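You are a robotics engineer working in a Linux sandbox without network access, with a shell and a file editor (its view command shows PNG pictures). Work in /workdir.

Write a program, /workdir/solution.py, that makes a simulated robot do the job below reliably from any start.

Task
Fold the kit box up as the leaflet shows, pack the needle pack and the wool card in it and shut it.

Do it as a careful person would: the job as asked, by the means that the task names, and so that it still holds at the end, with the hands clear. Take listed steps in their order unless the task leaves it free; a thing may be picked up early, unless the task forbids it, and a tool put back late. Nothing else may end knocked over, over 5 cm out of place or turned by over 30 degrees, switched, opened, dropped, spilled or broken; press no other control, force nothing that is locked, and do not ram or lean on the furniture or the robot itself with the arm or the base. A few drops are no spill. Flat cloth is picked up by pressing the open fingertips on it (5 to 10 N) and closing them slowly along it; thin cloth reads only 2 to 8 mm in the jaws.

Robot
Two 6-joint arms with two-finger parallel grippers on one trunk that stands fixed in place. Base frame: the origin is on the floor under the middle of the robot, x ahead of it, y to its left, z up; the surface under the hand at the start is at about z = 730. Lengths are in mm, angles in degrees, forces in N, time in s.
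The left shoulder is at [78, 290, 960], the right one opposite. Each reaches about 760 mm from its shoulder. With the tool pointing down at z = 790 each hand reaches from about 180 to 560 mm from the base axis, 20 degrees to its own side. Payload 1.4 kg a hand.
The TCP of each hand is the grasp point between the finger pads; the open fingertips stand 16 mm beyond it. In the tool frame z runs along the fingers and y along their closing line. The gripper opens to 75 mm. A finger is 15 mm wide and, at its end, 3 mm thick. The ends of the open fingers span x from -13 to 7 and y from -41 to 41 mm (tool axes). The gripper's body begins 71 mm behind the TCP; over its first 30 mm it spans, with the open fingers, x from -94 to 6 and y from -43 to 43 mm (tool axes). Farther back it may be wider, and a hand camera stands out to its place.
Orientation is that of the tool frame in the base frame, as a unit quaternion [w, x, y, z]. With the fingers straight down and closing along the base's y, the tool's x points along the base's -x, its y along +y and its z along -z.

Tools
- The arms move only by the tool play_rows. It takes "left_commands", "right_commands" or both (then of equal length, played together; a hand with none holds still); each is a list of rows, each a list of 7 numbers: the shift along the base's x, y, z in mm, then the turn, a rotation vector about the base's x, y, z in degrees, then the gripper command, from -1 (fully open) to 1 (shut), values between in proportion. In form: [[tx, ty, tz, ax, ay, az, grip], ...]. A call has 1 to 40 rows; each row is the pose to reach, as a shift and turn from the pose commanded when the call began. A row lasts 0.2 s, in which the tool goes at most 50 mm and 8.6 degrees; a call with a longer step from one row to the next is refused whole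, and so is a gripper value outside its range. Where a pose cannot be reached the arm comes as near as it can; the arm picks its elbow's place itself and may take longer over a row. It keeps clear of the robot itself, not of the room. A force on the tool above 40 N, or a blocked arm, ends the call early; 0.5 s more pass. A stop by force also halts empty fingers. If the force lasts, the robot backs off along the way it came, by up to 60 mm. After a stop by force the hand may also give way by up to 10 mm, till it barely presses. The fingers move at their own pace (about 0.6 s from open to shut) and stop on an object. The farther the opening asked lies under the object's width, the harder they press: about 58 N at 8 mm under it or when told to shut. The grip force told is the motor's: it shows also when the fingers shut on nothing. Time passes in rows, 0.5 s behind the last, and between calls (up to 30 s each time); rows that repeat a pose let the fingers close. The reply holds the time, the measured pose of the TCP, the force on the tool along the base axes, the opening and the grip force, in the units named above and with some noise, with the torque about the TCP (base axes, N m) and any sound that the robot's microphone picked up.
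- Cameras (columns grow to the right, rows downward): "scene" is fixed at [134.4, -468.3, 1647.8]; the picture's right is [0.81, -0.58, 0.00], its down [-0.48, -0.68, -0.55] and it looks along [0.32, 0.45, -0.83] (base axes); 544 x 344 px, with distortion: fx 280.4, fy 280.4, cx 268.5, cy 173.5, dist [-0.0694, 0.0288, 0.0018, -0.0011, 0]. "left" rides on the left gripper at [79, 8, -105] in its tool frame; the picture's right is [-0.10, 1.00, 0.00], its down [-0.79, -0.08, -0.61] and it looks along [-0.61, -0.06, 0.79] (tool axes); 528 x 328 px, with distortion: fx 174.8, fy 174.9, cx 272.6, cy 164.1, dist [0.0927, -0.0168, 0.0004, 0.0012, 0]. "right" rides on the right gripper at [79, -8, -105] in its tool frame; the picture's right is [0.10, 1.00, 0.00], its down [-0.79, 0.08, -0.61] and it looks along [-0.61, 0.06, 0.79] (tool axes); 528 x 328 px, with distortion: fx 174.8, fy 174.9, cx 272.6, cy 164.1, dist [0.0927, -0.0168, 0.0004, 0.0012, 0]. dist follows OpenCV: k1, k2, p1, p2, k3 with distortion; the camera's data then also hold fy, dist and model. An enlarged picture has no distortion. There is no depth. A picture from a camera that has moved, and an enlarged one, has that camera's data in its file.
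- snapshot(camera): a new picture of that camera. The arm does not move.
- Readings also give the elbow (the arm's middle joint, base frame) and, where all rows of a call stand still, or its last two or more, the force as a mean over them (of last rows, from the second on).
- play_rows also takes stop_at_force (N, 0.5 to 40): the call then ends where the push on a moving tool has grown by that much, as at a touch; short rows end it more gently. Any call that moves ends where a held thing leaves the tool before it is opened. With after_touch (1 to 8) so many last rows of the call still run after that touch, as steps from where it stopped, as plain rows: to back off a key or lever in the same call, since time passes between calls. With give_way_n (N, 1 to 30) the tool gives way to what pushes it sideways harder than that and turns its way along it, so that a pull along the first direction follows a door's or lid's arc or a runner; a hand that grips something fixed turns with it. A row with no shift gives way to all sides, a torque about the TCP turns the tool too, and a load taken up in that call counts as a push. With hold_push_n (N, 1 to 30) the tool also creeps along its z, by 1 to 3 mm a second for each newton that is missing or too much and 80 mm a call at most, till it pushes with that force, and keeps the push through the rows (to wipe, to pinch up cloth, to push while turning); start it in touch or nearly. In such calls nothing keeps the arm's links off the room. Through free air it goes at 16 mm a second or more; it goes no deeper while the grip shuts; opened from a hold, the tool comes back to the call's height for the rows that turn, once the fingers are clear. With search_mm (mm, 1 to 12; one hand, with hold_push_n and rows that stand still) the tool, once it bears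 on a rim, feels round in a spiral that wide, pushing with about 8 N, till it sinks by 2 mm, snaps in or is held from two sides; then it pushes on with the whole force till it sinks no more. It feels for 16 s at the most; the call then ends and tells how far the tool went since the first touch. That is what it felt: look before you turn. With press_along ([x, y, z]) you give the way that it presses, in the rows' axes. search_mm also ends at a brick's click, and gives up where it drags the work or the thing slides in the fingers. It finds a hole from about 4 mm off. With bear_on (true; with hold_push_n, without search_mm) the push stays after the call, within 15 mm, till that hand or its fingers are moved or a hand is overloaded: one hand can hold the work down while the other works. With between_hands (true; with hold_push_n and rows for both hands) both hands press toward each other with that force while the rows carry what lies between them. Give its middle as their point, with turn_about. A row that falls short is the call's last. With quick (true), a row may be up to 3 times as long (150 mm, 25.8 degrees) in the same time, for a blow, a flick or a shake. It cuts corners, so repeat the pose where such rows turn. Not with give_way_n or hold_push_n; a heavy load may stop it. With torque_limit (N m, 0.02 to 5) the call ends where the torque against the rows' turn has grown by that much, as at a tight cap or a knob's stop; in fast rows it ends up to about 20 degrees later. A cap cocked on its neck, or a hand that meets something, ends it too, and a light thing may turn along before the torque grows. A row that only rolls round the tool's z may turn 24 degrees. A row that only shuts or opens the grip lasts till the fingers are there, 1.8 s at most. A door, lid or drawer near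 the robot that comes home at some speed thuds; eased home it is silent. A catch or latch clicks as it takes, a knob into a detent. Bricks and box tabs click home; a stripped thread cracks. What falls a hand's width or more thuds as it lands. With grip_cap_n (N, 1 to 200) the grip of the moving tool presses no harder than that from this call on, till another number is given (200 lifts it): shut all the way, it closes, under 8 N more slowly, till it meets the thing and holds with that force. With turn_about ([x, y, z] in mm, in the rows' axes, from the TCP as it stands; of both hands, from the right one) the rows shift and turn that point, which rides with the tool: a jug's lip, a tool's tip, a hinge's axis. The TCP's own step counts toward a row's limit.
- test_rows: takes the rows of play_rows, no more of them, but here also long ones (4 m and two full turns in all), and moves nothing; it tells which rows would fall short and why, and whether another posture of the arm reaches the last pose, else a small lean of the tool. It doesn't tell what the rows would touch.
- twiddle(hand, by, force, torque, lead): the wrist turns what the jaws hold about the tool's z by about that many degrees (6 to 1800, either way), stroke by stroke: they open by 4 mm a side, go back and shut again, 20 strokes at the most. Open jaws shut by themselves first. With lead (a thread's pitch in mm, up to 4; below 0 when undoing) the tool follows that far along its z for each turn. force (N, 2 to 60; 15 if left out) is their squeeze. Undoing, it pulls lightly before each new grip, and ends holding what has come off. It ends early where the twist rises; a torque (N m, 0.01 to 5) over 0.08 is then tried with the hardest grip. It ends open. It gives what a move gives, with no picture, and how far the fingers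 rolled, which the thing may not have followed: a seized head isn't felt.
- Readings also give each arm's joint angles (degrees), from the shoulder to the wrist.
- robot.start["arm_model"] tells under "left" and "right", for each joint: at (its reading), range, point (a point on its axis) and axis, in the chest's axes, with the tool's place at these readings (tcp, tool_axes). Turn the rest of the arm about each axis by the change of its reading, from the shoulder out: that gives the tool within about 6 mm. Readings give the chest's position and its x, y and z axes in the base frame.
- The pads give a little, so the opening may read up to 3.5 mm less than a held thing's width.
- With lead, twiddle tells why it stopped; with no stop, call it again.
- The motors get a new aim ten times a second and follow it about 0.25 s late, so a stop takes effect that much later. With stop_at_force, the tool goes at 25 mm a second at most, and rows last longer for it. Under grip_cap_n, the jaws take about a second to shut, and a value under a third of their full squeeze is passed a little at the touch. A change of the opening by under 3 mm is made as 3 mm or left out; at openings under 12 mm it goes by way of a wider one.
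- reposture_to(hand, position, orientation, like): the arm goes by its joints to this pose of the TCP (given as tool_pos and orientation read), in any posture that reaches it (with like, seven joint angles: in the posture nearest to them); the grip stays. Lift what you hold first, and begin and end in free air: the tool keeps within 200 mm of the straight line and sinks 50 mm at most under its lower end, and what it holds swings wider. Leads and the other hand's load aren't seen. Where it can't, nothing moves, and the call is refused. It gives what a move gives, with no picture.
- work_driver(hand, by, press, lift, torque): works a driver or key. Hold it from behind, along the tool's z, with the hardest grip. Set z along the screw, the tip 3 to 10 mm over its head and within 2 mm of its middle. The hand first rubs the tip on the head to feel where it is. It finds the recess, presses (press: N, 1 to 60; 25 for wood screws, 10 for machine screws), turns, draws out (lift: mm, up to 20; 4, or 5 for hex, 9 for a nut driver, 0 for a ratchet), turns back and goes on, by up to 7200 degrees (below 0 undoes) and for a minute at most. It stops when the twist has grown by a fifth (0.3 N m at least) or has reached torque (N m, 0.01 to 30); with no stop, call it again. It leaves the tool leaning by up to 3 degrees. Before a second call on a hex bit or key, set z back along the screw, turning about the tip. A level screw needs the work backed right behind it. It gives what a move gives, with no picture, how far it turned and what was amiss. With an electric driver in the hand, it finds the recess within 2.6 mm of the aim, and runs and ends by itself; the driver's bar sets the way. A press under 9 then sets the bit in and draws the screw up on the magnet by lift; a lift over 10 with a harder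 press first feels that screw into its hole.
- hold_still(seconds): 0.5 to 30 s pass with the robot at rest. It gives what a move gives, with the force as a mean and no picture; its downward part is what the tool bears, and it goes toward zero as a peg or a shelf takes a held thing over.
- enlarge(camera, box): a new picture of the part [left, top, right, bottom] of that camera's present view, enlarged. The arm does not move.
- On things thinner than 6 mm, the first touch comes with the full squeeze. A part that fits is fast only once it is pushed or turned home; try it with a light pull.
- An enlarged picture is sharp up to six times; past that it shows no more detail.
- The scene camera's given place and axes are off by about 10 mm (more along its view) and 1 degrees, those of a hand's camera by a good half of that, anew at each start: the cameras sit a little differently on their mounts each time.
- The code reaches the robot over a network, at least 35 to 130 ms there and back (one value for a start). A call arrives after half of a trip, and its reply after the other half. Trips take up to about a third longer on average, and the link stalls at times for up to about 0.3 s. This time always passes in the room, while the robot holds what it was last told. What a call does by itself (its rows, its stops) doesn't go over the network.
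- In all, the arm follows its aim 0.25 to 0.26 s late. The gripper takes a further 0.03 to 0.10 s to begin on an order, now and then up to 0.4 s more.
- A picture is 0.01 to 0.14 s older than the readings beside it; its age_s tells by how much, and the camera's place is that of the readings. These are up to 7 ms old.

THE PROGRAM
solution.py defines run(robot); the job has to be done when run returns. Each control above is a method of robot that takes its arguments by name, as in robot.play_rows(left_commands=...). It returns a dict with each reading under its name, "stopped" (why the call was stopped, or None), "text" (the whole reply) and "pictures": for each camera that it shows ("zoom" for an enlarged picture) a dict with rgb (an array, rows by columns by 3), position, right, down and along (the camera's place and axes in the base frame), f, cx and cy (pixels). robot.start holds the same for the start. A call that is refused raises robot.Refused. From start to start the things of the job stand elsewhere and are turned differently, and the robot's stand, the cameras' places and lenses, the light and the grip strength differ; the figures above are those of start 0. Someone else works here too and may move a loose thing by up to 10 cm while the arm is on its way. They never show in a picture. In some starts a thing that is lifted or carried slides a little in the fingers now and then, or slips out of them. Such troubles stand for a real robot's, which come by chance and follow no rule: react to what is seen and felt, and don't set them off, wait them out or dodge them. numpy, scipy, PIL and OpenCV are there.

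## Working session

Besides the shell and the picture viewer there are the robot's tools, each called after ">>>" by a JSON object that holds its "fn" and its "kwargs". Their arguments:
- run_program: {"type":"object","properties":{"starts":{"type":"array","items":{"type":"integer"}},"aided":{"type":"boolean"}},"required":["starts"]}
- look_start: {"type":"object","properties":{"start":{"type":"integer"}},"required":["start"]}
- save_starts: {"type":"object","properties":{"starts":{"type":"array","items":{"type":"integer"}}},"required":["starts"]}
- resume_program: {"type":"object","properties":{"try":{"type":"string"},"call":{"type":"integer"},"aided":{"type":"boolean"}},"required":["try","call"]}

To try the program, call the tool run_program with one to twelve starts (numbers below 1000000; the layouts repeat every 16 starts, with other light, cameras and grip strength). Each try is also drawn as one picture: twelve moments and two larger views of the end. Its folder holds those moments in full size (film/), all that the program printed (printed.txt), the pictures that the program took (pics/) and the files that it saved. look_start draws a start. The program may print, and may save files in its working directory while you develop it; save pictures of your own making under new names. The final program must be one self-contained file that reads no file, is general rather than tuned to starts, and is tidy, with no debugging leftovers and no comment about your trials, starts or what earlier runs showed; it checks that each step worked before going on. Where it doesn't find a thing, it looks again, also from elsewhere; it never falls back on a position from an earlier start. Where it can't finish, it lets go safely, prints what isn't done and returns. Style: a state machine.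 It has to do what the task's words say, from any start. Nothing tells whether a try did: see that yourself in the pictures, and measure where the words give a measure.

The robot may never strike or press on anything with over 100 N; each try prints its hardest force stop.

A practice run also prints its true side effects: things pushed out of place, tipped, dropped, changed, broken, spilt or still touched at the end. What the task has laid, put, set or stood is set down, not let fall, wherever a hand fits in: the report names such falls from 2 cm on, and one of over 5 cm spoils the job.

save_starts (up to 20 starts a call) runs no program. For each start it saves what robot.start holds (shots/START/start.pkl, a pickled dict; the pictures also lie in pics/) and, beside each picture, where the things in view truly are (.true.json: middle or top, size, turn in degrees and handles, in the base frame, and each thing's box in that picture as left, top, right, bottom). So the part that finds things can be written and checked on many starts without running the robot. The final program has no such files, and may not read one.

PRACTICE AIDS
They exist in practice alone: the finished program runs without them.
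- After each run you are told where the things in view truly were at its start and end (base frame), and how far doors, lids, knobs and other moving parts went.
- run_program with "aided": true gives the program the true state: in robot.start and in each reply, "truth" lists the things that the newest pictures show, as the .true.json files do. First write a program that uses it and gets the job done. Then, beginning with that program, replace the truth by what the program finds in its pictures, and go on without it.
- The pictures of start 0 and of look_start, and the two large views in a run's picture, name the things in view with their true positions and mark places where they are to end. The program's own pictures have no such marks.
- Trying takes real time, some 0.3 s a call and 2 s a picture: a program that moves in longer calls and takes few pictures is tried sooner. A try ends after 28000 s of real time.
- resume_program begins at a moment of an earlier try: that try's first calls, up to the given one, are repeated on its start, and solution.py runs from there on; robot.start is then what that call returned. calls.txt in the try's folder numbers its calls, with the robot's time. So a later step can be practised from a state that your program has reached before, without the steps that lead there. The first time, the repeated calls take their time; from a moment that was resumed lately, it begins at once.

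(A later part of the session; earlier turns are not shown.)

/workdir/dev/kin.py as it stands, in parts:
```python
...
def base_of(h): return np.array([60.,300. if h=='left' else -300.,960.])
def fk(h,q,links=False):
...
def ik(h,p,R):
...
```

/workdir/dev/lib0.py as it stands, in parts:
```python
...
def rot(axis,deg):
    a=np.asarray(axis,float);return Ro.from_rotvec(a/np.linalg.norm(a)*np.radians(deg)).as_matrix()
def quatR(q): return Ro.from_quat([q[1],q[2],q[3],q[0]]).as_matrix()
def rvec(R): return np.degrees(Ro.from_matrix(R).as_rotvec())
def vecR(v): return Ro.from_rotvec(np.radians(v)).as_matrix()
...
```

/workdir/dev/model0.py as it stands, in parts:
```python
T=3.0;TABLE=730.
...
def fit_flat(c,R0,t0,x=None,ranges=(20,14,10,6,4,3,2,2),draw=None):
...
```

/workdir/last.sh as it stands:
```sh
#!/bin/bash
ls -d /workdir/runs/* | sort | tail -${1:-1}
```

>>> {"fn": "run_program", "kwargs": {"starts": [15,7], "aided": true}}

```text
start 15: the program ran to its end; ended at 175 s after 94 calls; force stops 0; side effects: none; picture: runs/009_start15/film.png
truly, at the start (base frame, mm): kit box middle [443.0, 50.0, 731.0], turned -23.0 degrees; needle pack middle [490.0, -221.0, 740.0], turned -45.0 degrees; kit box inside top [443.0, 52.0, 733.0], turned -23.0 degrees; wool card middle [515.0, 435.0, 739.0], turned -1.0 degrees; kit box left back ear middle [379.0, 187.0, 731.0], turned to 0.0 degrees (shut 90.0, open 0.0); kit box left lid wing middle [427.0, 276.0, 731.0], turned to 0.0 degrees (shut 90.0, open 0.0); kit box back wall middle [482.0, 144.0, 731.0], turned to -0.0 degrees (shut 90.0, open 0.0); kit box left side middle [339.0, 93.0, 731.0], turned to -0.0 degrees (shut 90.0, open 0.0); kit box lid middle [520.0, 234.0, 731.0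], turned to 0.0 degrees (shut 90.0, open 0.0); kit box left front ear middle [300.0, -1.0, 731.0], turned to -0.0 degrees (shut 90.0, open 0.0); kit box inner wall middle [381.0, -97.0, 731.0], turned to -0.0 degrees (shut 90.0, open 0.0); kit box wall top middle [392.0, -71.0, 731.0], turned to -0.0 degrees (shut 90.0, open 0.0); kit box front wall middle [403.0, -44.0, 731.0], turned to -0.0 degrees (shut 90.0, open 0.0); kit box lid flap middle [556.0, 319.0, 731.0], turned to 0.0 degrees (shut 90.0, open 0.0); kit box right back ear middle [585.0, 100.0, 731.0], turned to 0.0 degrees (shut 90.0, open 0.0); kit box right lid wing middle [615.0, 197.0, 731.0], turned to 0.0 degrees (shut 90.0, open 0.0)
truly, at the end (base frame, mm): kit box middle [443.0, 50.0, 731.0], turned -23.0 degrees; needle pack middle [490.0, -221.0, 740.0], turned -45.0 degrees; kit box inside top [443.0, 52.0, 733.0], turned -23.0 degrees; wool card middle [515.0, 435.0, 739.0], turned -1.0 degrees; kit box left lid wing middle [427.0, 276.0, 731.0], turned to 0.0 degrees (shut 90.0, open 0.0); kit box left back ear middle [379.0, 187.0, 731.0], turned to 0.0 degrees (shut 90.0, open 0.0); thread reel middle [577.0, -490.0, 751.0], turned -90.0 degrees; kit box lid flap middle [556.0, 319.0, 731.0], turned to 0.0 degrees (shut 90.0, open 0.0); yellow t-shirt middle [465.0, -760.0, 732.0], its own corners (two of the hem, then the upper outer ends) [[283.0, -895.0, 732.0], [283.0, -626.0, 735.0], [553.0, -551.0, 733.0], [553.0, -969.0, 733.0]], the middle of its top edge [626.0, -760.0, 732.0], 100% lying open; kit box lid middle [520.0, 234.0, 731.0], turned to 0.0 degrees (shut 90.0, open 0.0); kit box left side middle [339.0, 93.0, 731.0], turned to -0.0 degrees (shut 90.0, open 0.0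)
truly, parts that move: kit box left back ear turns from 90 (shut) to 0 (open) degrees: 0 at the start, 0 to 0 on the way, 0 at the end; kit box left lid wing turns from 90 (shut) to 0 (open) degrees: 0 at the start, 0 to 0 on the way, 0 at the end; kit box back wall turns from 90 (shut) to 0 (open) degrees: -0 at the start, -0 to -0 on the way, -0 at the end; kit box left side turns from 90 (shut) to 0 (open) degrees: -0 at the start, -0 to -0 on the way, -0 at the end; kit box lid turns from 90 (shut) to 0 (open) degrees: 0 at the start, 0 to 0 on the way, 0 at the end; kit box left front ear turns from 90 (shut) to 0 (open) degrees: -0 at the start, -0 to -0 on the way, -0 at the end; kit box inner wall turns from 90 (shut) to 0 (open) degrees: -0 at the start, -0 to -0 on the way, -0 at the end; kit box wall top turns from 90 (shut) to 0 (open) degrees: -0 at the start, -0 to -0 on the way, -0 at the end

start 7: the program ran to its end; ended at 173 s after 94 calls; force stops 0; side effects: none; picture: runs/009_start7/film.png
truly, at the start (base frame, mm): kit box middle [437.0, -26.0, 731.0], turned -3.0 degrees; needle pack middle [560.0, -330.0, 740.0], turned 102.0 degrees; kit box inside top [438.0, -24.0, 733.0], turned -3.0 degrees; wool card middle [488.0, 358.0, 739.0], turned -7.0 degrees; kit box left front ear middle [320.0, -122.0, 731.0], turned to -0.0 degrees (shut 90.0, open 0.0); kit box left side middle [325.0, -20.0, 731.0], turned to -0.0 degrees (shut 90.0, open 0.0); kit box left back ear middle [331.0, 82.0, 731.0], turned to 0.0 degrees (shut 90.0, open 0.0); kit box front wall middle [432.0, -128.0, 731.0], turned to -0.0 degrees (shut 90.0, open 0.0); kit box wall top middle [430.0, -157.0, 731.0], turned to -0.0 degrees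 (shut 90.0, open 0.0); kit box left lid wing middle [347.0, 182.0, 731.0], turned to 0.0 degrees (shut 90.0, open 0.0); kit box inner wall middle [429.0, -185.0, 731.0], turned to -0.0 degrees (shut 90.0, open 0.0); kit box back wall middle [443.0, 76.0, 731.0], turned to -0.0 degrees (shut 90.0, open 0.0); kit box lid middle [449.0, 173.0, 731.0], turned to 0.0 degrees (shut 90.0, open 0.0); kit box lid flap middle [454.0, 265.0, 731.0], turned to 0.0 degrees (shut 90.0, open 0.0); kit box right front ear middle [544.0, -135.0, 731.0], turned to -0.0 degrees (shut 90.0, open 0.0); kit box right side middle [549.0, -32.0, 731.0], turned to -0.0 degrees (shut 90.0, open 0.0)
truly, at the end (base frame, mm): kit box middle [437.0, -26.0, 731.0], turned -3.0 degrees; needle pack middle [560.0, -330.0, 740.0], turned 102.0 degrees; kit box inside top [438.0, -24.0, 733.0], turned -3.0 degrees; kit box lid flap middle [454.0, 265.0, 731.0], turned to 0.0 degrees (shut 90.0, open 0.0); kit box left lid wing middle [347.0, 182.0, 731.0], turned to 0.0 degrees (shut 90.0, open 0.0); thread reel middle [577.0, -590.0, 751.0], turned -90.0 degrees; kit box inner wall middle [429.0, -185.0, 731.0], turned to -0.0 degrees (shut 90.0, open 0.0); kit box left front ear middle [320.0, -122.0, 731.0], turned to -0.0 degrees (shut 90.0, open 0.0); kit box lid middle [449.0, 173.0, 731.0], turned to 0.0 degrees (shut 90.0, open 0.0); kit box wall top middle [430.0, -157.0, 731.0], turned to -0.0 degrees (shut 90.0, open 0.0)
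truly, parts that move: kit box left front ear turns from 90 (shut) to 0 (open) degrees: -0 at the start, -0 to -0 on the way, -0 at the end; kit box left side turns from 90 (shut) to 0 (open) degrees: -0 at the start, -0 to -0 on the way, -0 at the end; kit box left back ear turns from 90 (shut) to 0 (open) degrees: 0 at the start, 0 to 0 on the way, 0 at the end; kit box front wall turns from 90 (shut) to 0 (open) degrees: -0 at the start, -0 to -0 on the way, -0 at the end; kit box wall top turns from 90 (shut) to 0 (open) degrees: -0 at the start, -0 to -0 on the way, -0 at the end; kit box left lid wing turns from 90 (shut) to 0 (open) degrees: 0 at the start, 0 to 0 on the way, 0 at the end; kit box inner wall turns from 90 (shut) to 0 (open) degrees: -0 at the start, -0 to -0 on the way, -0 at the end; kit box back wall turns from 90 (shut) to 0 (open) degrees: -0 at the start, -0 to -0 on the way, -0 at the end
```

```bash
for d in $(/workdir/last.sh 2); do echo $d; cat $d/log.txt| cut -c1-200; done
```

```text
/workdir/runs/009_start15
/workdir/runs/009_start7
```

```bash
cd /workdir; cat > t.py <<'E'
for f in['lib0','kin','model0']: exec(open(f'dev/{f}.py').read())
print=_print
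np.set_printoptions(precision=2)
out={}
for D,c0,yaw in[('runs/009_start15/',(443,50),-22.8),('runs/009_start7/',(437,-26),-3.3)]:
  for h in['left','right']:
    L=[]
    for k in range(22):
        d=pickle.load(open(D+f'{h}{k:02d}.pkl','rb'));c=d['pic']
        x,e,n=fit_flat(c,rot(Z,yaw),np.array([*c0,731.5]))
        p=np.array(d['last'][h+'_tool_pos']);R=quatR(d['last'][h+'_orientation'])
        q=np.delete(d['last'][h+'_joint angles'],2)
        L.append(dict(c={k:v for k,v in c.items() if k!='rgb'},x=x,e=e,n=n,p=p,R=R,q=q))
    out[D,h]=L
pickle.dump(out,open('cal.pkl','wb'))
E
python3 t.py; cat > t2.py <<'E'
for f in['lib0','kin','model0']: exec(open(f'dev/{f}.py').read())
print=_print
np.set_printoptions(precision=2)
from scipy.optimize import least_squares
out=pickle.load(open('cal.pkl','rb'))
def grav(h,q):
    def U(q):
        p,R,S,E,J,W=fk(h,q,True)
        return 9.81e-3*(1.3*((S+E)/2)[2]+1.0*((E+J)/2)[2]+0.45*J[2]+0.4*W[2]+0.7*(W+R[:,2]*70)[2])
    return np.array([(U(q+.01*e)-U(q-.01*e))/np.radians(.02) for e in np.eye(6)])
for (D,h),L in out.items():
    L=[l for l in L if l['e']<.4 and l['n']>150]
    G=[grav(h,l['q']) for l in L]
    def res(z,mode):
        o=[]
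        for l,g in zip(L,G):
            dq=z[:6].copy()
            if mode>=1: dq+=z[12:18]*g
            if mode>=2: dq+=z[18:24]*np.tanh(g/0.1)
            p0,R0=fk(h,l['q']);p1,R1=fk(h,l['q']+dq)
            c=l['c'];A=np.array([c['right'],c['down'],c['along']]).T
            cp=p1+R1@(l['R'].T@(c['position']-l['p'])+z[6:9])+l['p']-p0;cA=R1@vecR(z[9:12])@R0.T@A
            tp=c['position']+l['x'][:3];tA=vecR(l['x'][3:])@A
            v=np.array([0,0,150.])
            o.append(np.r_[cp+cA@v-tp-tA@v,rvec(cA@tA.T)*3])
        return np.r_[np.ravel(o),z*0.05]
    for mode in(0,1,2):
        r=least_squares(res,np.zeros(24),args=(mode,));e=r.fun[:-24].reshape(-1,6)
        print(D[-8:],h,len(L),mode,'rms',np.sqrt((e**2).mean(0))/[1,1,1,3,3,3],'dq',r.x[:6],'mount',r.x[6:12],r.x[12:18] if mode else '',r.x[18:] if mode>1 else '')
E
python3 t2.py
```

```text
start15/ left 22 0 rms [2.17 2.95 2.34 0.27 0.44 0.23] dq [ -2.16   0.7   -0.59   3.05  -2.26 -14.66] mount [  7.1  -30.41  -8.65   0.18  -0.36 -14.21]  
start15/ left 22 1 rms [1.82 2.46 2.32 0.42 0.32 0.24] dq [-2.14  1.03 -0.23  2.94 -2.27 -8.4 ] mount [  8.93 -16.3   -8.16   0.24  -0.46  -7.97] [ 0.    0.02  0.13 -1.49  2.08  0.  ] 
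start15/ left 22 2 rms [1.68 2.45 2.34 0.42 0.35 0.24] dq [-2.14  0.56  0.06  2.88 -2.26 -8.82] mount [  8.9  -17.29  -8.34   0.25  -0.46  -8.41] [ 0.    0.03  0.2  -0.83  0.76  0.  ] [ 0.   -0.56 -0.06 -0.28  0.26  0.  ]
start15/ right 22 0 rms [1.11 1.23 1.46 0.17 0.34 0.32] dq [ 0.26 -0.24  0.76 -0.7   1.36 -4.11] mount [ 7.82 18.94  2.38  0.18 -0.89  6.21]  
start15/ right 22 1 rms [1.08 1.09 1.36 0.18 0.34 0.32] dq [ 0.26 -1.01  0.3  -0.77  1.38 -4.21] mount [ 7.77 19.26  3.05  0.13 -0.91  6.3 ] [ 0.   -0.07 -0.09 -0.74  0.22  0.  ] 
start15/ right 22 2 rms [1.09 1.1  1.35 0.18 0.34 0.32] dq [ 0.26 -0.5   0.18 -0.79  1.38 -4.04] mount [ 7.81 18.86  3.03  0.13 -0.91  6.12] [ 0.   -0.07 -0.08 -0.68  0.15  0.  ] [-0.    0.5  -0.18 -0.04  0.02  0.  ]
_start7/ left 22 0 rms [0.91 1.49 1.45 0.3  0.35 0.29] dq [ 0.99 -0.57  1.25 -1.83  2.09 12.01] mount [ 2.5  24.63 -2.18 -0.59 -0.2   9.83]  
_start7/ left 22 1 rms [0.89 1.43 1.45 0.31 0.32 0.29] dq [ 1.   -1.1   0.87 -1.87  2.1  12.16] mount [ 2.32 24.92 -2.01 -0.59 -0.19  9.97] [-0.   -0.05 -0.09 -0.12  0.21  0.  ] 
_start7/ left 22 2 rms [0.9  1.43 1.45 0.3  0.32 0.29] dq [ 1.   -0.54  0.47 -1.91  2.1  12.13] mount [ 2.31 24.84 -1.99 -0.58 -0.21  9.94] [ 0.   -0.04 -0.08  0.11  0.69  0.  ] [-0.    0.54 -0.47 -0.15 -0.09  0.  ]
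_start7/ right 21 0 rms [1.3  2.13 1.95 0.22 0.55 0.29] dq [ 0.44 -0.48  1.28 -1.47  1.22 10.76] mount [ -5.23 -20.83   9.07  -0.95  -0.38  -8.81]  
_start7/ right 21 1 rms [1.16 1.86 1.94 0.31 0.53 0.28] dq [ 0.45 -1.37  0.45 -1.43  1.28 11.51] mount [ -6.16 -22.01  10.49  -0.95  -0.31  -9.58] [-0.   -0.05 -0.21 -0.35 -0.83  0.  ] 
_start7/ right 21 2 rms [1.21 1.86 1.68 0.34 0.52 0.29] dq [ 0.46 -0.58  0.9  -1.53  1.3  10.82] mount [ -5.69 -20.83  10.04  -0.99  -0.36  -8.89] [ 0.   -0.04  0.07  1.14 -1.02 -0.  ] [ 0.    0.58 -0.9  -0.57  0.12  0.  ]
```

```bash
cd /workdir; cat > t2.py <<'E'
for f in['lib0','kin','model0']: exec(open(f'dev/{f}.py').read())
print=_print
np.set_printoptions(precision=2)
from scipy.optimize import least_squares
out=pickle.load(open('cal.pkl','rb'))
def grav(h,q):
    def U(q):
        p,R,S,E,J,W=fk(h,q,True)
        return 9.81e-3*(1.3*((S+E)/2)[2]+1.0*((E+J)/2)[2]+0.45*J[2]+0.4*W[2]+0.7*(W+R[:,2]*70)[2])
    return np.array([(U(q+.01*e)-U(q-.01*e))/np.radians(.02) for e in np.eye(6)])
for (D,h),L in out.items():
    log=pickle.load(open(D+'log.pkl','rb'))
    for i,l in enumerate(L):
        m=[e for e in log if h in e['cmd'] and np.allclose(e[h+'_tool_pos'],l['p'])][0]
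        l['lag']=ik(h,*m['cmd'][h][:2])[0]-l['q'];l['dir']=np.sign(l['q']-L[i-1]['q'])
    L=[l for l in L[1:] if l['e']<.4 and l['n']>150]
    if D.endswith('15/') and h=='left':
        for l in L[:8]: print(l['lag'],l['dir'])
    G=[grav(h,l['q']) for l in L]
    def res(z,mode):
        o=[]
        for l,g in zip(L,G):
            dq=z[:6].copy();dq[5]=0;q=np.radians(l['q']);e=z[12:18]
            if mode=='dir': dq+=e*l['dir']
            if mode=='lag': dq+=e*l['lag']
            if mode=='gain': dq+=e*(q-np.radians([0,40,90,40,90,0]))
            if mode=='sin': dq+=e*np.sin(q)+z[18:24]*np.cos(q)
            p0,R0=fk(h,l['q']);p1,R1=fk(h,l['q']+dq)
            if mode=='base': p1=vecR(e[3:])@(p1-base_of(h))+base_of(h)+e[:3];R1=vecR(e[3:])@R1
            c=l['c'];A=np.array([c['right'],c['down'],c['along']]).T
            cp=p1+R1@(l['R'].T@(c['position']-l['p'])+z[6:9])+l['p']-p0;cA=R1@vecR(z[9:12])@R0.T@A
            tp=c['position']+l['x'][:3];tA=vecR(l['x'][3:])@A
            v=np.array([0,0,150.])
            o.append(np.r_[cp+cA@v-tp-tA@v,rvec(cA@tA.T)*3])
        return np.r_[np.ravel(o),z*0.05]
    for mode in(0,'dir','lag','gain','sin','base'):
        r=least_squares(res,np.zeros(24),args=(mode,));e=r.fun[:-24].reshape(-1,6)
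        print(D[-8:],h,len(L),mode,'rms',np.sqrt((e**2).mean(0))/[1,1,1,3,3,3],'dq',r.x[:5],r.x[12:18] if mode else r.x[6:12])
E
python3 t2.py
```

```text
[-0.02  0.07 -0.98  0.9   0.24  0.16] [ 1. -1.  1. -1.  1.  1.]
[ 0.17  0.36  0.32 -0.41 -0.4  -0.17] [-1.  1. -1.  1. -1. -1.]
[ 0.03 -0.51  0.12 -0.06 -0.31  0.51] [-1. -1.  1.  1.  0.  1.]
[ 0.37 -1.68  1.86 -1.32  0.65 -0.05] [ 1. -1.  1. -1.  1. -1.]
[-0.47 -0.8   0.55 -0.57 -0.39  0.2 ] [-1. -1.  1. -1. -1.  1.]
[ 0.23 -0.81  0.71 -0.73  0.5  -0.54] [ 1.  1.  1. -1.  1. -1.]
[-0.25  0.97 -0.89  0.41 -0.36  0.7 ] [-1.  1. -1.  1. -1.  1.]
[ 0.38 -0.64  0.25 -0.1   0.57  0.7 ] [ 1. -1.  1. -1.  1.  1.]
start15/ left 21 0 rms [1.84 3.   2.4  0.25 0.43 0.24] dq [-2.07  0.74 -0.58  2.96 -2.19] [ 8.8   3.18 -8.87  0.24 -0.33  0.37]
start15/ left 21 dir rms [1.41 2.14 2.14 0.32 0.48 0.27] dq [-2.12  1.06 -0.81  2.96 -2.17] [-0.26 -0.09  0.08 -0.13  0.03 -0.02]
start15/ left 21 lag rms [1.7  2.37 2.24 0.32 0.41 0.25] dq [-2.09  0.97 -0.65  2.82 -2.23] [-0.73 -0.15  0.02 -0.08  0.32  0.05]
start15/ left 21 gain rms [1.94 1.9  2.27 0.31 0.36 0.34] dq [-1.33  1.3  -0.86  2.77 -2.19] [-1.14  0.02  0.52  0.    0.35  0.04]
start15/ left 21 sin rms [1.79 1.91 2.25 0.29 0.38 0.35] dq [-1.4   0.04  0.93 -0.87 -4.48] [-1.37  0.62 -1.89  2.51  2.39  0.06]
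start15/ left 21 base rms [0.96 1.   1.08 0.17 0.21 0.17] dq [-0.2   0.68  1.16  2.57 -3.23] [13.4   5.28 -4.15  0.61 -1.75  0.2 ]
start15/ right 21 0 rms [1.1  1.15 1.47 0.18 0.35 0.32] dq [ 0.28 -0.22  0.73 -0.69  1.35] [ 8.42  9.64  2.36  0.16 -0.88  2.12]
start15/ right 21 dir rms [1.12 0.75 1.39 0.19 0.35 0.25] dq [ 0.29 -0.12  0.65 -0.67  1.39] [-0.13  0.03 -0.06 -0.13 -0.06 -0.07]
start15/ right 21 lag rms [1.1  1.   1.4  0.17 0.34 0.25] dq [ 0.23 -0.04  0.65 -0.79  1.38] [-0.62  0.05 -0.03 -0.14 -0.01 -0.11]
start15/ right 21 gain rms [1.18 1.01 1.36 0.18 0.34 0.28] dq [ 0.51 -0.12  0.66 -0.66  1.37] [-0.31  0.09 -0.32 -0.44  0.09 -0.12]
start15/ right 21 sin rms [1.12 1.09 1.1  0.17 0.32 0.24] dq [-3.14  5.89  0.96 -2.05  0.45] [ 2.03 -4.06 -0.28  0.5   1.05 -0.17]
start15/ right 21 base rms [1.09 1.1  0.78 0.17 0.28 0.27] dq [ 0.14  0.47  0.56 -0.62  0.68] [-0.44 -0.23 -0.27 -0.29 -1.05  0.14]
_start7/ left 21 0 rms [0.88 1.47 1.53 0.29 0.34 0.29] dq [ 1.06 -0.58  1.21 -1.76  2.13] [ 6.44 -2.39 -1.85 -0.62 -0.11 -2.26]
_start7/ left 21 dir rms [0.76 1.19 1.5  0.32 0.31 0.2 ] dq [ 1.04 -0.33  1.19 -1.98  2.14] [-0.15 -0.02 -0.02  0.06 -0.02 -0.15]
_start7/ left 21 lag rms [0.78 1.   1.48 0.28 0.32 0.22] dq [ 1.05 -0.32  1.21 -2.04  2.14] [-0.93 -0.15 -0.27 -0.14  0.02 -0.32]
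_start7/ left 21 gain rms [0.87 1.34 1.52 0.33 0.29 0.25] dq [ 1.33 -0.53  1.34 -1.98  2.15] [-0.34 -0.06 -0.33 -0.11 -0.07 -0.05]
_start7/ left 21 sin rms [0.99 1.16 1.41 0.34 0.28 0.25] dq [ 2.65 -4.46  3.53 -3.35  1.76] [-1.31  2.29 -2.33  0.99  0.4  -0.1 ]
_start7/ left 21 base rms [0.82 1.24 0.7  0.16 0.18 0.18] dq [ 0.19  0.21  0.43 -1.38  1.27] [-5.25 -1.74 -2.28  0.28 -1.11 -0.21]
_start7/ right 20 0 rms [1.17 2.1  2.   0.22 0.51 0.32] dq [ 0.42 -0.33  1.03 -1.26  1.15] [-1.74  2.25  9.08 -0.79 -0.51  1.97]
_start7/ right 20 dir rms [1.15 2.13 1.85 0.27 0.52 0.24] dq [ 0.39 -0.19  1.   -1.31  1.15] [-0.12 -0.03 -0.08 -0.05 -0.1  -0.04]
_start7/ right 20 lag rms [1.21 1.97 1.79 0.28 0.5  0.23] dq [ 0.48 -0.07  0.95 -1.35  1.26] [-0.92 -0.11 -0.02  0.14 -0.29 -0.08]
_start7/ right 20 gain rms [1.25 1.74 1.94 0.31 0.46 0.2 ] dq [ 0.96 -0.24  1.33 -1.73  1.26] [-0.76 -0.7  -0.68 -0.1  -0.18 -0.12]
_start7/ right 20 sin rms [1.21 1.75 1.83 0.29 0.46 0.23] dq [ 0.   -1.91  0.95 -1.53  0.44] [-0.07  0.59  0.31 -0.13  0.87 -0.29]
_start7/ right 20 base rms [0.71 1.74 1.2  0.22 0.38 0.25] dq [ 0.03  0.79 -0.34 -0.31  0.4 ] [-5.05 -0.18 -5.24 -0.16 -1.4   0.  ]
```

```bash
cd /workdir && ls && ls dev runs && cat dev/lib0.py dev/kin.py dev/model0.py
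```

```text
cal.pkl
dev
geo.py
last.sh
log.txt
mk.sh
mont.py
pics
runs
shots
solution.py
start0
t.py
t2.py
v
dev:
e1.py
e2.py
e3.py
e4.py
kin.py
lib0.py
model0.py

runs:
002_start6
003_start9
004_start6
005_start6
006_start6
007_start15
008_start15
009_start15
009_start7
import numpy as np, cv2, json, pickle, time
from scipy.spatial.transform import Rotation as Ro
from PIL import Image
np.set_printoptions(precision=1,suppress=True,linewidth=200)
def rot(axis,deg):
    a=np.asarray(axis,float);return Ro.from_rotvec(a/np.linalg.norm(a)*np.radians(deg)).as_matrix()
def quatR(q): return Ro.from_quat([q[1],q[2],q[3],q[0]]).as_matrix()
def rvec(R): return np.degrees(Ro.from_matrix(R).as_rotvec())
def vecR(v): return Ro.from_rotvec(np.radians(v)).as_matrix()
X,Y,Z=np.eye(3)
DOWN=np.diag([-1.,1,-1])
def frame(z,y):
    z=np.asarray(z,float);z=z/np.linalg.norm(z);y=np.asarray(y,float);y=y-z*(y@z);y/=np.linalg.norm(y)
    return np.column_stack([np.cross(y,z),y,z])
class Bot:
    def __init__(s,robot):
        s.r=robot;s.last=robot.start;s.log=[]
        s.cmd={h:[np.array(robot.start[h+'_tool_pos'],float),quatR(robot.start[h+'_orientation'])] for h in('left','right')}
        s.grip={h:1-2*robot.start[h+'_width']/75 for h in s.cmd}
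        s.grip={h:float(np.clip(g,-1,1)) for h,g in s.grip.items()}
        s.n=0
    def pose(s,h): return np.array(s.last[h+'_tool_pos'],float),quatR(s.last[h+'_orientation'])
    def path(s,h,way,step=30,ang=7):
        p,R=s.cmd[h];g=s.grip[h];out=[]
        for w in way:
            p2=p if w[0] is None else np.asarray(w[0],float);R2=R if w[1] is None else w[1];g2=g if len(w)<3 or w[2] is None else 1-2*w[2]/75
            rv=rvec(R2@R.T);n=max(1,int(np.ceil(max(np.linalg.norm(p2-p)/step,np.linalg.norm(rv)/ang))))
            for k in range(1,n+1): out.append((p+(p2-p)*k/n,vecR(rv*k/n)@R,g2))
            p,R,g=p2,R2,g2
        return out
    def play(s,paths,**kw):
        n=max(len(v) for v in paths.values())
        paths={h:v+[v[-1]]*(n-len(v)) for h,v in paths.items()}
        for i in range(0,n,40):
            args={}
            for h,v in paths.items():
                p0,R0=s.cmd[h]
                args[h+'_commands']=[[*map(float,p-p0),*map(float,rvec(R@R0.T)),float(g)] for p,R,g in v[i:i+40]]
            s.last=s.r.play_rows(**args,**kw);s.log.append({**{k:v for k,v in s.last.items() if k!='pictures'},'cmd':{h:v[min(i+39,n-1)] for h,v in paths.items()}});pickle.dump(s.log,open('log.pkl','wb'))
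            for h,v in paths.items():
                p,R,g=v[min(i+39,n-1)];s.cmd[h]=[p,R];s.grip[h]=g
            odd=[l for l in s.last['text'].split('\n') if not l.startswith(('time_s','left_','right_','chest ','left joints allow','right joints allow'))]
            if odd: print('NOTE',odd)
            if s.last['stopped']:
                print('STOPPED',s.last['stopped'])
                for h in paths: s.cmd[h]=list(s.pose(h))
                break
        return s.last
    def go(s,h,p=None,R=None,w=None,step=30,ang=7,**kw): return s.play({h:s.path(h,[(p,R,w)],step,ang)},**kw)
    def rep(s,h,tag=''):
        p,R=s.pose(h);l=s.last
        print(tag,h,'t',l['time_s'],'p',p,'dp',p-s.cmd[h][0],'dR',rvec(R@s.cmd[h][1].T),'F',l[h+'_force'],'M',l[h+'_moment'],'w',l[h+'_width'],l[h+'_gripper_force'],'q',np.delete(l[h+'_joint angles'],2))
    def keep(s,name,r,key):
        p=r['pictures'][key];Image.fromarray(p['rgb']).save(name+'.png')
        pickle.dump({'pic':p,'r':{k:v for k,v in r.items() if k!='pictures'},'last':{k:v for k,v in s.last.items() if k!='pictures'}},open(name+'.pkl','wb'));return r
    def snap(s,cam,name): return s.keep(name,s.r.snapshot(camera=cam),cam)
    def zoom(s,cam,box,name): return s.keep(name,s.r.enlarge(camera=cam,box=[int(b) for b in box]),'zoom')
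    def zoomat(s,P,half,name):
        c=s.r.start['pictures']['scene'] if not hasattr(s,'scene') else s.scene
        u,v=project(c,np.array([P]))[0];d=(np.array(P)-c['position'])@c['along'];h=half*c['f']/d
        H,W=c['rgb'].shape[:2]
        return s.zoom('scene',[max(0,u-h*1.58),max(0,v-h),min(W,u+h*1.58),min(H,v+h)],name)
def project(c,P):
    Q=(np.asarray(P,float)-c['position'])@np.array([c['right'],c['down'],c['along']]).T
    x,y=Q[:,0]/Q[:,2],Q[:,1]/Q[:,2]
    if c.get('dist') is not None:
        k1,k2,p1,p2,k3=c['dist'];r2=x*x+y*y;f=1+k1*r2+k2*r2*r2+k3*r2**3
        x,y=x*f+2*p1*x*y+p2*(r2+2*x*x),y*f+p1*(r2+2*y*y)+2*p2*x*y
    return np.column_stack([c['f']*x+c['cx'],c.get('fy',c['f'])*y+c['cy']])
def truth(b,r=None):
    r=r or b.last;t=r['truth'];t=t['things'] if isinstance(t,dict) else t
    if not hasattr(b,'T'): b.T={}
    for x in t: b.T[x['name']]=x
    return {x['name']:x for x in t}
def tshow(b,tag='',r=None):
    T=truth(b,r);k=T.get('kit box',{})
    print('   ',tag,k.get('centre'),k.get('yaw'),k.get('tilt'),{''.join(w[0] for w in n.split()[2:]):x['now'] for n,x in sorted(T.items()) if 'now' in x and abs(x['now'])>0.5})
_LOG=open('log.txt','w')
_print=print
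def print(*a): _print(*a,file=_LOG,flush=True)
def _rep(s,h,tag=''):
    p,R=s.pose(h);l=s.last;tip=p+16*R[:,2]
    if hasattr(s,'B'): 
        c=s.cmd[h][0]+16*s.cmd[h][1][:,2]
        print(tag,h[0],'tip',(tip-s.c0)@s.B,'d',(tip-c)@s.B,'dR',rvec(R@s.cmd[h][1].T)@s.B,'F',np.array(l[h+'_force'])@s.B,'w',l[h+'_width'],tstr(s))
Bot.rep=_rep
def tstr(b,r=None):
    T=truth(b,r);k=T.get('kit box',{})
    return f"{[int(x) for x in k.get('centre',[])]} {k.get('yaw')} t{k.get('tilt')} "+' '.join(''.join(w[0] for w in n.split()[2:])+'='+str(x['now']) for n,x in sorted(T.items()) if 'now' in x and abs(x['now'])>0.5)
def tshow(b,tag='',r=None): print('   ',tag,tstr(b,r))
def _tip(s,h,p,R,w=None,off=(0,0,16),**k):
    R=s.B@R;return s.go(h,s.c0+s.B@np.array(p,float)-R@np.array(off,float),R,w,**k)
Bot.tip=_tip

def _calib(s,h,name,fit=True):
    d=s.snap(h,name);c=d['pictures'][h];x,e,n=fit_flat(c,s.B,s.c0+[0,0,1.5],draw=name+'f.png')
    p,R=s.pose(h);Q=vecR(x[3:]);pt=x[:3]+c['position']+Q@(p-c['position'])
    print('calib',h,x,round(e,2),n,'tcp err',(pt-p)@s.B)
    return pt-p,Q
Bot.calib=_calib
LIM=np.array([[-148,173],[-88,118],[2,175],[-88,88],[2,178],[-118,118]],float)
L1,L2,A2,L3=264.,252.24,13.76,73.5
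WT=np.array([-44.,0,-166.5])
def base_of(h): return np.array([60.,300. if h=='left' else -300.,960.])
def fk(h,q,links=False):
    s=-1 if h=='left' else 1
    a=np.radians(s*q[0]);e=np.array([np.cos(a),np.sin(a),0]);n=np.cross(Z,e)
    d=lambda t:e*np.sin(np.radians(t))+Z*np.cos(np.radians(t))
    S=base_of(h)+20*e;E=S+L1*d(q[1]);J=E+L2*d(q[1]+q[2]-A2);t=q[1]+q[2]+q[3]
    W=J+L3*d(t);a5=d(t-90)
    R=np.column_stack([-a5,n,d(t)])
    R=rot(a5,-s*(q[4]-90))@R@rot(Z,s*q[5])
    p=W-R@WT
    return (p,R,S,E,J,W) if links else (p,R)
def ik(h,p,R):
    s=-1 if h=='left' else 1
    W=p+R@WT;B=base_of(h);a=np.arctan2(W[1]-B[1],W[0]-B[0]);e=np.array([np.cos(a),np.sin(a),0]);n=np.cross(Z,e)
    z=R[:,2];t=np.degrees(np.arctan2(z@e,z[2]))%360
    d=lambda t:e*np.sin(np.radians(t))+Z*np.cos(np.radians(t))
    J=W-L3*d(t)-(B+20*e);r,zz=J@e,J[2];D=np.hypot(r,zz)
    c=(D*D-L1*L1-L2*L2)/(2*L1*L2);b=np.degrees(np.arccos(np.clip(c,-1,1)))
    q2=np.degrees(np.arctan2(r,zz)-np.arctan2(L2*np.sin(np.radians(b)),L1+L2*np.cos(np.radians(b))));q3=b+A2
    a5=d(t-90);b5=np.degrees(np.arctan2(np.cross(d(t),z)@a5,d(t)@z))
    R5=rot(a5,b5)@np.column_stack([-a5,n,d(t)]);M=R5.T@R
    q=np.array([s*np.degrees(a),q2,q3,t-q2-q3,90-s*b5,s*np.degrees(np.arctan2(M[1,0],M[0,0]))])
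    return q,L1+L2-D
def margin(h,p,R):
    q,sl=ik(h,p,R);return min(np.min(q-LIM[:,0]),np.min(LIM[:,1]-q),sl)
T=3.0;TABLE=730.
def _m(p): return [(-u,v) for u,v in p][::-1]
_side=[(86.5,-73.4),(137.5,-73.4),(137.5,73.4),(86.5,73.4)]
_fe=[(89.8,-132.3),(126,-132.3),(135.7,-113),(135.7,-73.4),(89.8,-73.4)]
_be=[(90,73.4),(136,73.4),(136,111.3),(125.7,131),(90,131)]
_wg=[(82,133.5),(83.3,133.5),(91.3,135.4),(99.5,141),(107.6,150.4),(116.6,163.8),(125.3,180.3),(125.6,246.6),(82,263.4)]
PANELS={ # name: parent, pivot, axis, outline
 'floor':(None,(0,0),(1,0),[(-86.5,-76.5),(86.5,-76.5),(86.5,76.5),(-86.5,76.5)]),
 'left side':('floor',(-86.5,0),(0,1),_m(_side)),'right side':('floor',(86.5,0),(0,-1),_side),
 'left front ear':('left side',(0,-73.4),(-1,0),_m(_fe)),'right front ear':('right side',(0,-73.4),(-1,0),_fe),
 'left back ear':('left side',(0,73.4),(1,0),_m(_be)),'right back ear':('right side',(0,73.4),(1,0),_be),
 'front wall':('floor',(0,-76.5),(-1,0),[(-88.2,-127.5),(88.2,-127.5),(88.2,-76.5),(-88.2,-76.5)]),
 'wall top':('front wall',(0,-127.5),(-1,0),[(-84.2,-134.5),(84.2,-134.5),(84.2,-127.5),(-84.2,-127.5)]),
 'inner wall':('wall top',(0,-134.5),(-1,0),[(-80.5,-182),(-65,-182),(-63.5,-184.9),(-32,-184.9),(-30,-182),(30,-182),(32,-184.9),(63.5,-184.9),(65,-182),(80.5,-182),(83.8,-134.5),(-83.8,-134.5)]),
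 'back wall':('floor',(0,76.5),(1,0),[(-86.5,76.5),(86.5,76.5),(86.5,127.5),(-86.5,127.5)]),
 'lid':('back wall',(0,127.5),(1,0),[(-83.3,127.5),(83.3,127.5),(83.3,270.5),(-83.3,270.5)]),
 'left lid wing':('lid',(-82,0),(0,1),_m(_wg)),'right lid wing':('lid',(82,0),(0,-1),_wg),
 'lid flap':('lid',(0,270.5),(1,0),[(-77.4,270.5),(77.4,270.5),(66,312.5),(-66,312.5)])}
def frames(ang,R0=np.eye(3),t0=np.array([0,0,1.5])):
    F={}
    for n,(par,pv,ax,_) in PANELS.items():
        if par is None: F[n]=(R0,t0);continue
        R,t=F[par];Q=rot([*ax,0],ang.get(n,0));p=np.array([*pv,0.]);F[n]=(R@Q,t+R@(p-Q@p))
    return F
def flat_edges(step=4):
    P=[];N=[]
    polys=[np.array(v[3],np.float32) for v in PANELS.values()]
    for pl in polys:
        for a,b in zip(pl,np.roll(pl,-1,0)):
            L=np.linalg.norm(b-a)
            if L<6: continue
            d=(b-a)/L;n=np.array([d[1],-d[0]])
            for s in np.linspace(2,L-2,max(2,int(L/step))):
                p=a+d*s
                if any(cv2.pointPolygonTest(o,tuple(map(float,p+n*k)),False)>=0 for o in polys for k in(1,3,5,7)): continue
                P.append(p);N.append(n)
    return np.array(P),np.array(N)
def moved(c,x):
    Q=vecR(x[3:6]);d=dict(c);d['position']=c['position']+x[:3]
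    for k in('right','down','along'): d[k]=Q@c[k]
    return d
def fit_flat(c,R0,t0,x=None,ranges=(20,14,10,6,4,3,2,2),draw=None):
    from scipy.ndimage import map_coordinates
    im=cv2.GaussianBlur(c['rgb'].astype('f4'),(0,0),0.7)+3
    ch=(im[...,0]-im[...,2])/im.sum(2);lum=im.sum(2)/3
    P,N=flat_edges();H,W=ch.shape;x=np.zeros(6) if x is None else x.copy()
    N3=np.c_[N,0*N[:,0]]@R0.T;P3=np.c_[P,0*P[:,0]]@R0.T+t0
    facing=((c['position']-P3)*N3).sum(1)>0
    P3=P3+np.where(facing,-1.5,1.5)[:,None]*Z;D3=np.cross(Z,N3)
    for r in ranges:
        cc=moved(c,x);uv=project(cc,P3);d=project(cc,P3+D3)-uv;n=np.c_[d[:,1],-d[:,0]];n/=np.linalg.norm(n,axis=1)[:,None]
        n*=np.sign(((project(cc,P3+N3)-uv)*n).sum(1))[:,None]
        dep=(P3-cc['position'])@cc['along'];ok=(dep>0.4*np.linalg.norm(P3-cc['position'],axis=1))&(uv[:,0]>3)&(uv[:,0]<W-4)&(uv[:,1]>3)&(uv[:,1]<H-4)
        s=np.arange(-r-2,r+2.1,0.5);S=uv[:,None]+n[:,None]*s[None,:,None]
        v=map_coordinates(ch,[S[...,1],S[...,0]],order=1,mode='nearest');l=map_coordinates(lum,[S[...,1],S[...,0]],order=1,mode='nearest')
        g=v[:,:-4]-v[:,4:];g[(l[:,4:]<75)|(l[:,:-4]<40)]=0;s=s[2:-2];k=np.clip(g.argmax(1),1,len(s)-2);i=np.arange(len(k))
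        den=g[i,k-1]-2*g[i,k]+g[i,k+1];off=s[k]+0.25*(g[i,k-1]-g[i,k+1])/np.minimum(den,-1e-6)
        ok&=(g[i,k]>0.035)&(abs(off)<r+.5);tgt=uv+n*off[:,None]
        for it in range(4):
            f=lambda x:((project(moved(c,x),P3[ok])-tgt[ok])*n[ok]).sum(1)
            e=f(x);J=np.column_stack([(f(x+1e-3*np.eye(6)[j])-e)/1e-3 for j in range(6)]);w=1/(1+(e/max(0.5,r/4))**2)
            Lm=np.diag(1/np.array([10,10,10,4,4,4.])**2)
            x-=np.linalg.solve(J.T@(J*w[:,None])+Lm,J.T@(w*e)+Lm@x)
    if draw:
        o=cv2.resize(c['rgb'],None,fx=2,fy=2)
        for p in project(moved(c,x),P3[ok]): cv2.circle(o,tuple(int(a*2+.5) for a in p),1,(0,0,255),-1)
        Image.fromarray(o).save(draw)
    return x,np.median(abs(e)),ok.sum()
```

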